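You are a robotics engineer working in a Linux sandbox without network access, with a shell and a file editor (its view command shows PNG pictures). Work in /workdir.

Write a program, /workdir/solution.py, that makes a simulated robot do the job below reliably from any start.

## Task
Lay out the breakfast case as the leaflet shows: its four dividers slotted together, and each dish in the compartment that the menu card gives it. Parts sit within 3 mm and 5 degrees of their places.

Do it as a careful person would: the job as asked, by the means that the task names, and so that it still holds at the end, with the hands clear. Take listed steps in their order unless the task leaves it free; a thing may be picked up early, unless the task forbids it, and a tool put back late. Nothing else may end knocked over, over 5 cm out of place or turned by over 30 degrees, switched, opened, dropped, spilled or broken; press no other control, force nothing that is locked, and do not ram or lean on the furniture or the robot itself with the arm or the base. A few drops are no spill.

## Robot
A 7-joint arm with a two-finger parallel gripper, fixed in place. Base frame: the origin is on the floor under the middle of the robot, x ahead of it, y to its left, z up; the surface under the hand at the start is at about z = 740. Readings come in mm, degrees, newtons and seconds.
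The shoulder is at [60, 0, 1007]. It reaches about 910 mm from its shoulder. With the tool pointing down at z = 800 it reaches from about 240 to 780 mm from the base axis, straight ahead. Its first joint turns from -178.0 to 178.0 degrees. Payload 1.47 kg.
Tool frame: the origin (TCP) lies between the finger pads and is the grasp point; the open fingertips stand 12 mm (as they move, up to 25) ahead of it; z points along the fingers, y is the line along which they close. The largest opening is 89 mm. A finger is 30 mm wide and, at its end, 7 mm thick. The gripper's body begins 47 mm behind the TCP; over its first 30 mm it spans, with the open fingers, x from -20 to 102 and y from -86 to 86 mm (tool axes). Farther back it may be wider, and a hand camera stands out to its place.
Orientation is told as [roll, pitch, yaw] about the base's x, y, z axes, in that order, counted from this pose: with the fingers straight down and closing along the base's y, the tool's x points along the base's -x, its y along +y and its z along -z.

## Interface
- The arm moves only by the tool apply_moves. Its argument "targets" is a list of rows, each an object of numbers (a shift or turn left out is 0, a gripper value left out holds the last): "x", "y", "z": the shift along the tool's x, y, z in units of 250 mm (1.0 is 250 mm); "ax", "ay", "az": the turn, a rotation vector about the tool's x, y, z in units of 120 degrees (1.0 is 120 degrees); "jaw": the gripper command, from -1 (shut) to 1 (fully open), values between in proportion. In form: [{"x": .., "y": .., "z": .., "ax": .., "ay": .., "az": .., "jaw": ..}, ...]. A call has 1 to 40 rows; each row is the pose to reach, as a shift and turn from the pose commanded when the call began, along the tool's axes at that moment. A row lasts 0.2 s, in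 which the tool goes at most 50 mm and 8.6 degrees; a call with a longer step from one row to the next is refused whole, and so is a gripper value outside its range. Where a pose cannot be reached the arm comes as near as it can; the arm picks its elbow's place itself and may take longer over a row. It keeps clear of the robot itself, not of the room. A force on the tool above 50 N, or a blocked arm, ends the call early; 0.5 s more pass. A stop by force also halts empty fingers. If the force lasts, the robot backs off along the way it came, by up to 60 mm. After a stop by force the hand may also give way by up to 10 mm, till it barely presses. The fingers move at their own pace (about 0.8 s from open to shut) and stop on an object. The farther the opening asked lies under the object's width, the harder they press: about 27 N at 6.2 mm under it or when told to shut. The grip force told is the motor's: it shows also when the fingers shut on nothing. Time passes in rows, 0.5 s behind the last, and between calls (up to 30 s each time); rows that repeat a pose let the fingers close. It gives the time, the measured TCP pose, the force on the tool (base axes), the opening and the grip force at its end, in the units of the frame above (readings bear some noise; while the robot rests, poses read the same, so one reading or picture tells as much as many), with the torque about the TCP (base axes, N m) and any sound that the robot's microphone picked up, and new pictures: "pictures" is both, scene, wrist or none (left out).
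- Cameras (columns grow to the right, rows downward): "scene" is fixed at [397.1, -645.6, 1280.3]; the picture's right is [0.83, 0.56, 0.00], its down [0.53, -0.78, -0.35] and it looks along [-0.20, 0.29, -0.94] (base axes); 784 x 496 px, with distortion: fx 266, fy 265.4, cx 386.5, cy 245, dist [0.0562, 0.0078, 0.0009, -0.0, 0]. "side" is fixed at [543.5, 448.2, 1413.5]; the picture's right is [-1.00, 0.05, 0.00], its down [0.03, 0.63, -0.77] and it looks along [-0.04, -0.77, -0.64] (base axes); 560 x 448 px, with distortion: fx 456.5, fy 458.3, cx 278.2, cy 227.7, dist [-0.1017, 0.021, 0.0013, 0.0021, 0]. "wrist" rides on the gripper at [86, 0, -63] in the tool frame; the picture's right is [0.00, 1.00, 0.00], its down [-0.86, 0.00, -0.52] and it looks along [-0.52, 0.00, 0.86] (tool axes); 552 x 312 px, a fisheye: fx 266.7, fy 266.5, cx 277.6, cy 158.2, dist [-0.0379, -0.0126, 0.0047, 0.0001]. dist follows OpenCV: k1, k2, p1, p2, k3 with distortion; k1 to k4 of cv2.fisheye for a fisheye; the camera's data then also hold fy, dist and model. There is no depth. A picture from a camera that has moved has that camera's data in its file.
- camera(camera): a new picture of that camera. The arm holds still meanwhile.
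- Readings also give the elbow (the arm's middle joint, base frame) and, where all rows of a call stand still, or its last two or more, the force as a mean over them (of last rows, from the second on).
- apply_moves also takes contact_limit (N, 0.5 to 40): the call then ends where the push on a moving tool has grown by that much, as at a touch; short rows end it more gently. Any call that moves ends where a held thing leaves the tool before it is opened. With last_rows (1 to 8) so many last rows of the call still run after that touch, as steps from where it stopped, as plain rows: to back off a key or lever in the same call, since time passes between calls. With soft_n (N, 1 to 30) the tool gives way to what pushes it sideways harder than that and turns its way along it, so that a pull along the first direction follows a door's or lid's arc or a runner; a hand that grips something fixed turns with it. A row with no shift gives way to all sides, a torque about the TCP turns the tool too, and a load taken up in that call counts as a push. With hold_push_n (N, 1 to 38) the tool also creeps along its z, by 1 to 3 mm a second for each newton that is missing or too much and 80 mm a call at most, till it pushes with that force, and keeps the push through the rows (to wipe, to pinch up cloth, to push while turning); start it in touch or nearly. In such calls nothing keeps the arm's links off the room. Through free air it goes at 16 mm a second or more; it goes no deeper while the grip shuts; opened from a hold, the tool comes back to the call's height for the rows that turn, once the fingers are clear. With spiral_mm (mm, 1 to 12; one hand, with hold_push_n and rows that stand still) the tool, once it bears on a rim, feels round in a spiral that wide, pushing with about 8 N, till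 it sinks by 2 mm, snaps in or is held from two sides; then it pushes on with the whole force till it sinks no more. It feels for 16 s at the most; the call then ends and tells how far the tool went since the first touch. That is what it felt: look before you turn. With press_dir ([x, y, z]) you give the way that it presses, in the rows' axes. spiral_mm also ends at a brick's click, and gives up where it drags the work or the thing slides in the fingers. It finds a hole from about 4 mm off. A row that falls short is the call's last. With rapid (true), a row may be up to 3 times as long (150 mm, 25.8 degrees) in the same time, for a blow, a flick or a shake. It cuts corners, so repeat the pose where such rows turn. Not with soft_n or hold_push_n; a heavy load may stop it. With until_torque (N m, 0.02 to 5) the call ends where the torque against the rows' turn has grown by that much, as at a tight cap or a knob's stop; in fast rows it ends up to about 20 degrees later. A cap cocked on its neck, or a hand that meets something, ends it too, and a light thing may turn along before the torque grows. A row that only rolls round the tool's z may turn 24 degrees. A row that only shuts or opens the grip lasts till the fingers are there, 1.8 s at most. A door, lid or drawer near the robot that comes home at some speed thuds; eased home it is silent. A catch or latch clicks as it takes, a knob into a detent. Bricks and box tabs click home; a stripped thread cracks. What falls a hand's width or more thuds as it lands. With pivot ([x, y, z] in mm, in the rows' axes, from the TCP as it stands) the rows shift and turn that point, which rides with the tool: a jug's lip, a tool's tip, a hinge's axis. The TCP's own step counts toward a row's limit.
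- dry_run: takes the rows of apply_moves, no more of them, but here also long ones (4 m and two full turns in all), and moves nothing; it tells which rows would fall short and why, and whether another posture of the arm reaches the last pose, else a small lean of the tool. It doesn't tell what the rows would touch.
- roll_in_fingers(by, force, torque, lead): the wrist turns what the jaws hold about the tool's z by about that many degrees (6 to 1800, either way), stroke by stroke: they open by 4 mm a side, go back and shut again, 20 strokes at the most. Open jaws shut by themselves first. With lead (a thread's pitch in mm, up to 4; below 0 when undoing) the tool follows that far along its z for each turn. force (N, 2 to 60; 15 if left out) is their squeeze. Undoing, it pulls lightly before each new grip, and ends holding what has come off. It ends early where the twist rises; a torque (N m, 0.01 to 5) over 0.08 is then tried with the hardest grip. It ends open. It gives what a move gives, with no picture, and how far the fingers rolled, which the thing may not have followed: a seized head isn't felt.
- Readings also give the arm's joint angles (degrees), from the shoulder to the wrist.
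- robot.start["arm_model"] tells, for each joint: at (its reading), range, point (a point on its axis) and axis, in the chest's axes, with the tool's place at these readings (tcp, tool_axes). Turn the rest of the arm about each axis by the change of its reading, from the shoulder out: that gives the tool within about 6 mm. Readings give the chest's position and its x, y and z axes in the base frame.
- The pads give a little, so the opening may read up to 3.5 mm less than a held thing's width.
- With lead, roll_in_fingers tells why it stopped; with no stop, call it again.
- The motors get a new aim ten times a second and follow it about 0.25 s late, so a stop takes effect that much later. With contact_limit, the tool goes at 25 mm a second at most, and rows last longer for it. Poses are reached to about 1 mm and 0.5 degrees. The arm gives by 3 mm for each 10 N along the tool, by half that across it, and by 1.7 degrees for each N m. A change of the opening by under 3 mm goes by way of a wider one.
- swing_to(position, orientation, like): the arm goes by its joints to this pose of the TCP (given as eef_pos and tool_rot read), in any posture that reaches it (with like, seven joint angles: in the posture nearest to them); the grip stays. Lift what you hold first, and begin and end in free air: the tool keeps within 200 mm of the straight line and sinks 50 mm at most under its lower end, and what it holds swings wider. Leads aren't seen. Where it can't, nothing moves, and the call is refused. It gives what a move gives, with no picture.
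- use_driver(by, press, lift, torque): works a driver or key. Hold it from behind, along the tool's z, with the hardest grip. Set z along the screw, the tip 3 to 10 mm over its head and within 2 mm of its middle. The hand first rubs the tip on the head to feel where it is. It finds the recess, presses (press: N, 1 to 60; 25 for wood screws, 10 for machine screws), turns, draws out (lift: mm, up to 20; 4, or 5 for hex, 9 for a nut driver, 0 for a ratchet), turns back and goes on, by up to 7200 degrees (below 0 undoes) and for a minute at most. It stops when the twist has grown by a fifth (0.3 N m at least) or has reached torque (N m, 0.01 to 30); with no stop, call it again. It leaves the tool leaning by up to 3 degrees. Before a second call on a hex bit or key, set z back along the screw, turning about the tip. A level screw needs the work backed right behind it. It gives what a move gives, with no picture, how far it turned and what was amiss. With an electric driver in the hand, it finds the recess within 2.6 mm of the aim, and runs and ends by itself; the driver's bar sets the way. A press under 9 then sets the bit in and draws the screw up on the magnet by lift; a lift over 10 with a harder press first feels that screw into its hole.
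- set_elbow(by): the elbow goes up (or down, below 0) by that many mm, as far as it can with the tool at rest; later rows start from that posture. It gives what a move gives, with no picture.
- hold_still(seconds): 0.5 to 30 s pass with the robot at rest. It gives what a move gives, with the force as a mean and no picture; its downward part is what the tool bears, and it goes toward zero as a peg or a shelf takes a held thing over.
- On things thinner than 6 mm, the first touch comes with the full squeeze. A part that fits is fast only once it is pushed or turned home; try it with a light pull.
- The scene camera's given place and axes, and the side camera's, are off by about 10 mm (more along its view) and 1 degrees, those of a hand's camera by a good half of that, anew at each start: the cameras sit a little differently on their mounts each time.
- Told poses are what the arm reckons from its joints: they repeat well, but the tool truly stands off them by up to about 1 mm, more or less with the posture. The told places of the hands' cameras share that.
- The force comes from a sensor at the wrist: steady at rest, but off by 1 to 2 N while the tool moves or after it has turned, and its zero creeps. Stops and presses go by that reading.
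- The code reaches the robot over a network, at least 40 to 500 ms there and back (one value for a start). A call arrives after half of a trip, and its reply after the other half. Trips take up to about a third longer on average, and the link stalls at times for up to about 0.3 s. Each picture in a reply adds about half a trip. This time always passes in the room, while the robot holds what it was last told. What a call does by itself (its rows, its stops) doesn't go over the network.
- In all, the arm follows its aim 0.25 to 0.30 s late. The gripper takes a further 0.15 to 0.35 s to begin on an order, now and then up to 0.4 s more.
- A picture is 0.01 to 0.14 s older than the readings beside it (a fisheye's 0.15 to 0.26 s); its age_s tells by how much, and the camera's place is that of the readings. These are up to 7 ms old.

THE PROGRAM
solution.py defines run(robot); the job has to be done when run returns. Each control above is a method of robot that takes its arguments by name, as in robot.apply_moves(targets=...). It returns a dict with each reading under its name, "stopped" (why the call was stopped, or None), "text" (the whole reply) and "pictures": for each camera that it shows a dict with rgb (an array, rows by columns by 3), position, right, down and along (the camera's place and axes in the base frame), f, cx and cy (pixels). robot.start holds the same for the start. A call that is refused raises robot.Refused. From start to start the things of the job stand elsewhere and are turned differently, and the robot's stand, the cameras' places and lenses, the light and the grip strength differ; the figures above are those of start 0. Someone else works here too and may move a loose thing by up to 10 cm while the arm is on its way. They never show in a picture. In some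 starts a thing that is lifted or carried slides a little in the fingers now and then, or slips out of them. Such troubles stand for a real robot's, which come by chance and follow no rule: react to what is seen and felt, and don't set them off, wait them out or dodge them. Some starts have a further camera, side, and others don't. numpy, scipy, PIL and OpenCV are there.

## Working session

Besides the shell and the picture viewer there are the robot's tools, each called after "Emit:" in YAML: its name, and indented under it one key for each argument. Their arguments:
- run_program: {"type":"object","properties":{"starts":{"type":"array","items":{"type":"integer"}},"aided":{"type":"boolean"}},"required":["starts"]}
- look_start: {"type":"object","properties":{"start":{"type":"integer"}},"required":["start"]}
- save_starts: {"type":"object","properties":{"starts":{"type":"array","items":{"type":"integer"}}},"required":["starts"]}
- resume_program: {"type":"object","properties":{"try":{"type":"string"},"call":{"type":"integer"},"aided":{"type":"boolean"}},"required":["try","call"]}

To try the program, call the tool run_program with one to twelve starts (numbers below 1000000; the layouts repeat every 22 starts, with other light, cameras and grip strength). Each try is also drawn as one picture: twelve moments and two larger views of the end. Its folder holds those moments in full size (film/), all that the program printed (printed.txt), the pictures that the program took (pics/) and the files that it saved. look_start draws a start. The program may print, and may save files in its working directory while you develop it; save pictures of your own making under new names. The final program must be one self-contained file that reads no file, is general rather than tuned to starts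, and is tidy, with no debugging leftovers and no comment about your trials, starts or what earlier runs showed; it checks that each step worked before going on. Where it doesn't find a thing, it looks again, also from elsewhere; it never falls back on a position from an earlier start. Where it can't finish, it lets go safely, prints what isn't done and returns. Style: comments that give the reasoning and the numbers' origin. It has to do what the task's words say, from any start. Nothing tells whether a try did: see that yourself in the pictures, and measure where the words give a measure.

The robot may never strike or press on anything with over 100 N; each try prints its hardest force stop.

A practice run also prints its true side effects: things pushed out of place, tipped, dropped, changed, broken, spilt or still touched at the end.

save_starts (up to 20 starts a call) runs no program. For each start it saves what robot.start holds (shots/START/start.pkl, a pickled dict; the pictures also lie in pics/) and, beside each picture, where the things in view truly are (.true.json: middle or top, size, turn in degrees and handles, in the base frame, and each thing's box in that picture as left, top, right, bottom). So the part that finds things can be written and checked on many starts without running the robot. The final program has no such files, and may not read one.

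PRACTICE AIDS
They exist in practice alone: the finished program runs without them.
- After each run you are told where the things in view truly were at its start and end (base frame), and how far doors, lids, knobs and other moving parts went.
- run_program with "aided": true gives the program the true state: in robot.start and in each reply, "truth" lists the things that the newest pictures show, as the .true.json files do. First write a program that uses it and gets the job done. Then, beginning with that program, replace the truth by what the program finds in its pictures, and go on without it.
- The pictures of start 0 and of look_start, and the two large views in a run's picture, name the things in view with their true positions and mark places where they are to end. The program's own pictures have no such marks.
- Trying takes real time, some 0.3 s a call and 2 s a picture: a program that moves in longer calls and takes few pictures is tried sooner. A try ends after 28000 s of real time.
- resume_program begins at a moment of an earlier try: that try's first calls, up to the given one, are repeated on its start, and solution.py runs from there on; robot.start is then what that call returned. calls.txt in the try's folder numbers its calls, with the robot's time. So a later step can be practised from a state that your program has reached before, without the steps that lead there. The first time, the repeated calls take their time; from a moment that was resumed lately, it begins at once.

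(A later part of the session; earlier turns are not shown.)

```bash
cd /workdir && ls && ls runs && cat src/xlib.py && cat src/x5.py
```

```text
mont.py
pics
reach.py
runs
shots
solution.py
src
start0
tr.py
v
003_start1
004_start13
005_start1
006_start1
007_start1
008_start1
008_start13
008_start15
008_start19
008_start23
008_start3
009_start44
009_start45
009_start47
009_start50
009_start52
009_start53
009_start54
009_start58
009_start59
009_start62
009_start63
009_start65
import numpy as np, cv2, pickle, os
from scipy.spatial.transform import Rotation as Rot
import builtins,traceback
_f=open('out.txt','w')
def print(*a): builtins.print(*a,file=_f,flush=True)
R0=np.diag([-1.,1.,-1.])
def rpy(r,p,y): return Rot.from_euler('xyz',[r,p,y],degrees=True).as_matrix()@R0
def wrap(a): return (a+180)%360-180
def az(p): return np.degrees(np.arctan2(p[1],p[0]-60))
def ud(a): return np.array([np.cos(np.radians(a)),np.sin(np.radians(a)),0])
class Arm:
    def __init__(s,robot):
        s.r=robot; s.last=robot.start; s.log=[('start',None,None,robot.start)]
        s.p=np.array(s.last['eef_pos'],float); s.e=np.array(s.last['tool_rot'],float)
    def note(s,tag,p,e,r):
        s.last=r; m=np.array(r['eef_pos']); me=np.array(r['tool_rot'])
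        if "on the row's line" in r['text']:
            d=p-s.p; k=(m-s.p)@d/(d@d); s.p=s.p+k*d; s.e=s.e+k*wrap(e-s.e)
        elif r['stopped']: s.p,s.e=m,me
        else: s.p,s.e=p.copy(),e.copy()
        print(tag,'t',r['t'],'cmd',np.round(p,1),'err',(m-p).round(1),wrap(me-e).round(1),'F',r['wrist_force'],'M',r['moment'],'w',r['gripper_width'],r['finger_force'],'q',np.round(r['joint angles']).astype(int).tolist(),r['stopped'] or '')
        s.log.append((tag,p,e,r)); return r
    def swing(s,p,e):
        r=s.r.swing_to(position=[float(x) for x in p],orientation=[float(x) for x in e],like=[float(az(p)),0,0,105,0,75,float(wrap(az(p)+180-e[2]))])
        return s.note('swing',np.array(p),np.array(e),r)
    def go(s,p=None,e=None,jaw=None,step=40,hold=0,pic=None,tag='',**kw):
        p0,e0=s.p,s.e
        p=p0 if p is None else np.array(p,float); e=e0 if e is None else np.array(e,float)
        t0,t1=wrap(az(p0)+180-e0[2]),wrap(az(p)+180-e[2])
        assert abs(t1)<170,t1
        de=np.array([e[0]-e0[0],e[1]-e0[1],az(p)-az(p0)-(t1-t0)])
        n=int(max(1,np.ceil(np.linalg.norm(p-p0)/step),np.ceil(np.linalg.norm(de)/8.3)))
        Ra=rpy(*e0); rows=[]
        for i in list(range(1,n+1))+[n]*hold:
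            a=Ra.T@(p-p0)*i/n/250; b=Rot.from_matrix(Ra.T@rpy(*(e0+de*i/n))).as_rotvec(degrees=True)/120
            row={k:float(v) for k,v in zip(('x','y','z','ax','ay','az'),[*a,*b])}
            if jaw is not None: row['jaw']=float(jaw)
            rows.append(row)
        if pic: kw['pictures']=pic
        r=s.r.apply_moves(targets=rows,**kw)
        s.note(tag,p,e,r)
        assert 'out of reach' not in r['text'], r['text']
        return r
    def snap(s,tag):
        r=dict(s.last); r.update({k:v for k,v in s.r.camera(camera='wrist').items() if k in('pictures','truth')}); s.last=r; s.log.append((tag,s.p,s.e,r))
    def save(s): pickle.dump(s.log,open('log.pkl','wb'))
def run(robot):
    a=Arm(robot)
    try: main(a,robot)
    except Exception: print(traceback.format_exc()); builtins.print('EXC')
    finally: a.save()
def main(a,robot):
    def J(w): return w/44.5-1
    def near(name,p): 
        c=[t for t in a.last['truth'] if name in t['name']]
        return min(c,key=lambda t:np.linalg.norm(np.array(t['centre'])-p)) if c else None
    def xy(t): return np.array(t['centre'])*[1,1,0]
    def Z(z): return np.array([0,0,z])
    def rad(p): return np.hypot(p[0]-60,p[1])
    def rel(name,tag):
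        t=near(name,a.p)
        if t: print('   REL',tag,name,(rpy(*a.last['tool_rot']).T@(np.array(t['centre'])-a.last['eef_pos'])).round(1),t['centre'],t['yaw'],t['tilt'],t['foot_top_z'],a.last['gripper_width'],a.last['finger_force'],[l for l in a.last['text'].split('\n') if 'sound' in l or 'left' in l])
    def yawfor(y,p): return min([y,y+180],key=lambda y:abs(wrap(az(p)+180-y)))
    p=a.p; s=np.sign(robot.start['joint angles'][6])
    a.swing(p,[0,0,az(p)+180-s*120])
    T={}
    for A in (45,10,-25,-60):
        a.swing(ud(A)*480+[60,0,1100],[0,28,wrap(A+180)]); a.snap('survey')
        for t in a.last['truth']: T[t['name']+(str(np.round(np.array(t['centre'])/5)) if t['name'].endswith('divider') else '')]=t
    T=list(T.values())
    for A in (-50,-15,20):
        a.swing(ud(A)*520+[60,0,1050],[0,55,wrap(A+180)]); a.snap('boards')
    case=[t for t in T if 'case' in t['name']][0]; c=xy(case)
    dv=sorted([t for t in T if t['name'].endswith('divider')],key=lambda t:(t['name'],rad(t['centre'])))
    ys=sorted([case['yaw']+90*k for k in range(4)],key=lambda y:-wrap(az(c)+180-y))
    for k,y in enumerate([y for y in ys if abs(wrap(az(c)+180-y))<150]):
        if k==0: a.swing(c+[0,0,930]+ud(y+180)*30,[0,0,wrap(y)]); a.snap('case')
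        else: a.go(c+[0,0,930]+ud(y+180)*30,[0,0,y],pic='wrist',hold=1,tag='case')
        a.go(c+[0,0,860]+ud(y+180)*30,[0,0,y],pic='wrist',hold=1,tag='case')
    for i,t in enumerate(dv):
        n=t['name']; g=xy(t); y=yawfor(t['yaw'],g); off=24 if i<2 else 12
        if rad(g-ud(y)*30)>708: 
            y+=180
            if rad(g-ud(y)*12)>708 or abs(wrap(az(g)+180-y))>155: continue
        a.go(g+Z(860)-ud(y)*30,[0,0,y],jaw=J(30)); a.swing(a.p,wrap(a.e)); a.snap('rack')
        t=near(n,g+Z(761)); g=xy(t)-ud(y)*off; y=y+(t['yaw']-y+90)%180-90
        a.go(g+Z(810),[0,0,y],jaw=J(24),pic='wrist',tag='racklow')
        a.go(g+Z(784),step=5,contact_limit=5,pic='wrist',tag='pregrip')
        a.go(jaw=-1,hold=2,tag='grip'); rel(n,'grip')
        a.go(g+Z(850),step=15,tag='lift'); rel(n,'lift')
        for k in (0,1):
            cy=case['yaw']+(0 if i<2 else 90); y=yawfor(cy,c)
            q=xy(case)+ud(cy+90)*(33 if i<2 else 36)*(1 if i%2 else -1)-ud(y)*off
            a.go(q+Z(850 if k==0 else 815),[0,0,y],step=25,pic='wrist',hold=1,tag='over'); rel(n,'over')
            case=near('case',c) or case
        if a.last['gripper_width']>2:
            a.go(q+Z(776),step=1.5,contact_limit=4,tag='insert'); rel(n,'ins')
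        a.go(jaw=J(24),hold=2)
        a.go(q+Z(860),pic='wrist',tag='after'); rel(n,'after')
    cy=min([case['yaw'],case['yaw']+180],key=lambda y:abs(wrap(az(c)-90-y)))
    for i,n in enumerate('green orange purple pink blue yellow teal white brown'.split()):
        t=[t for t in T if n in t['name']]
        if not t: continue
        g=xy(t[0]); y=az(g)+90
        q=xy(case)+ud(cy)*72*(1-i%3)+ud(cy+90)*66*(1-i//3)
        if max(rad(g),rad(q))>705: continue
        a.go(g+Z(870),[0,0,y],jaw=J(88)); a.swing(a.p,wrap(a.e)); a.snap('dish')
        g=xy(near(n,g))
        a.go(g+Z(825),[0,0,y],jaw=J(70),pic='wrist',tag='dishlow')
        g=xy(near(n,g)); a.go(g+Z(825))
        a.go(g+Z(792),step=5,contact_limit=5,pic='wrist',tag='dpregrip')
        a.go(jaw=-1,hold=2,tag='dgrip'); rel(n,'grip')
        a.go(g+Z(860),step=15,tag='lift'); rel(n,'lift')
        for k in (0,1):
            y=min([cy+90*j for j in range(4)],key=lambda y:abs(wrap(az(q)+90-y)))
            q=xy(case)+ud(cy)*72*(1-i%3)+ud(cy+90)*66*(1-i//3)
            a.go(q+Z(860 if k==0 else 830),[0,0,y],step=25,pic='wrist' if k==0 else None,hold=1,tag='dover'); rel(n,'over')
            case=near('case',c) or case
        if a.last['gripper_width']>2:
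            a.go(q+Z(790),step=3,contact_limit=3,tag='dinsert'); rel(n,'ins')
        a.go(jaw=J(60),hold=2)
        a.go(q+Z(870),pic='wrist',tag='dafter'); rel(n,'after')
```

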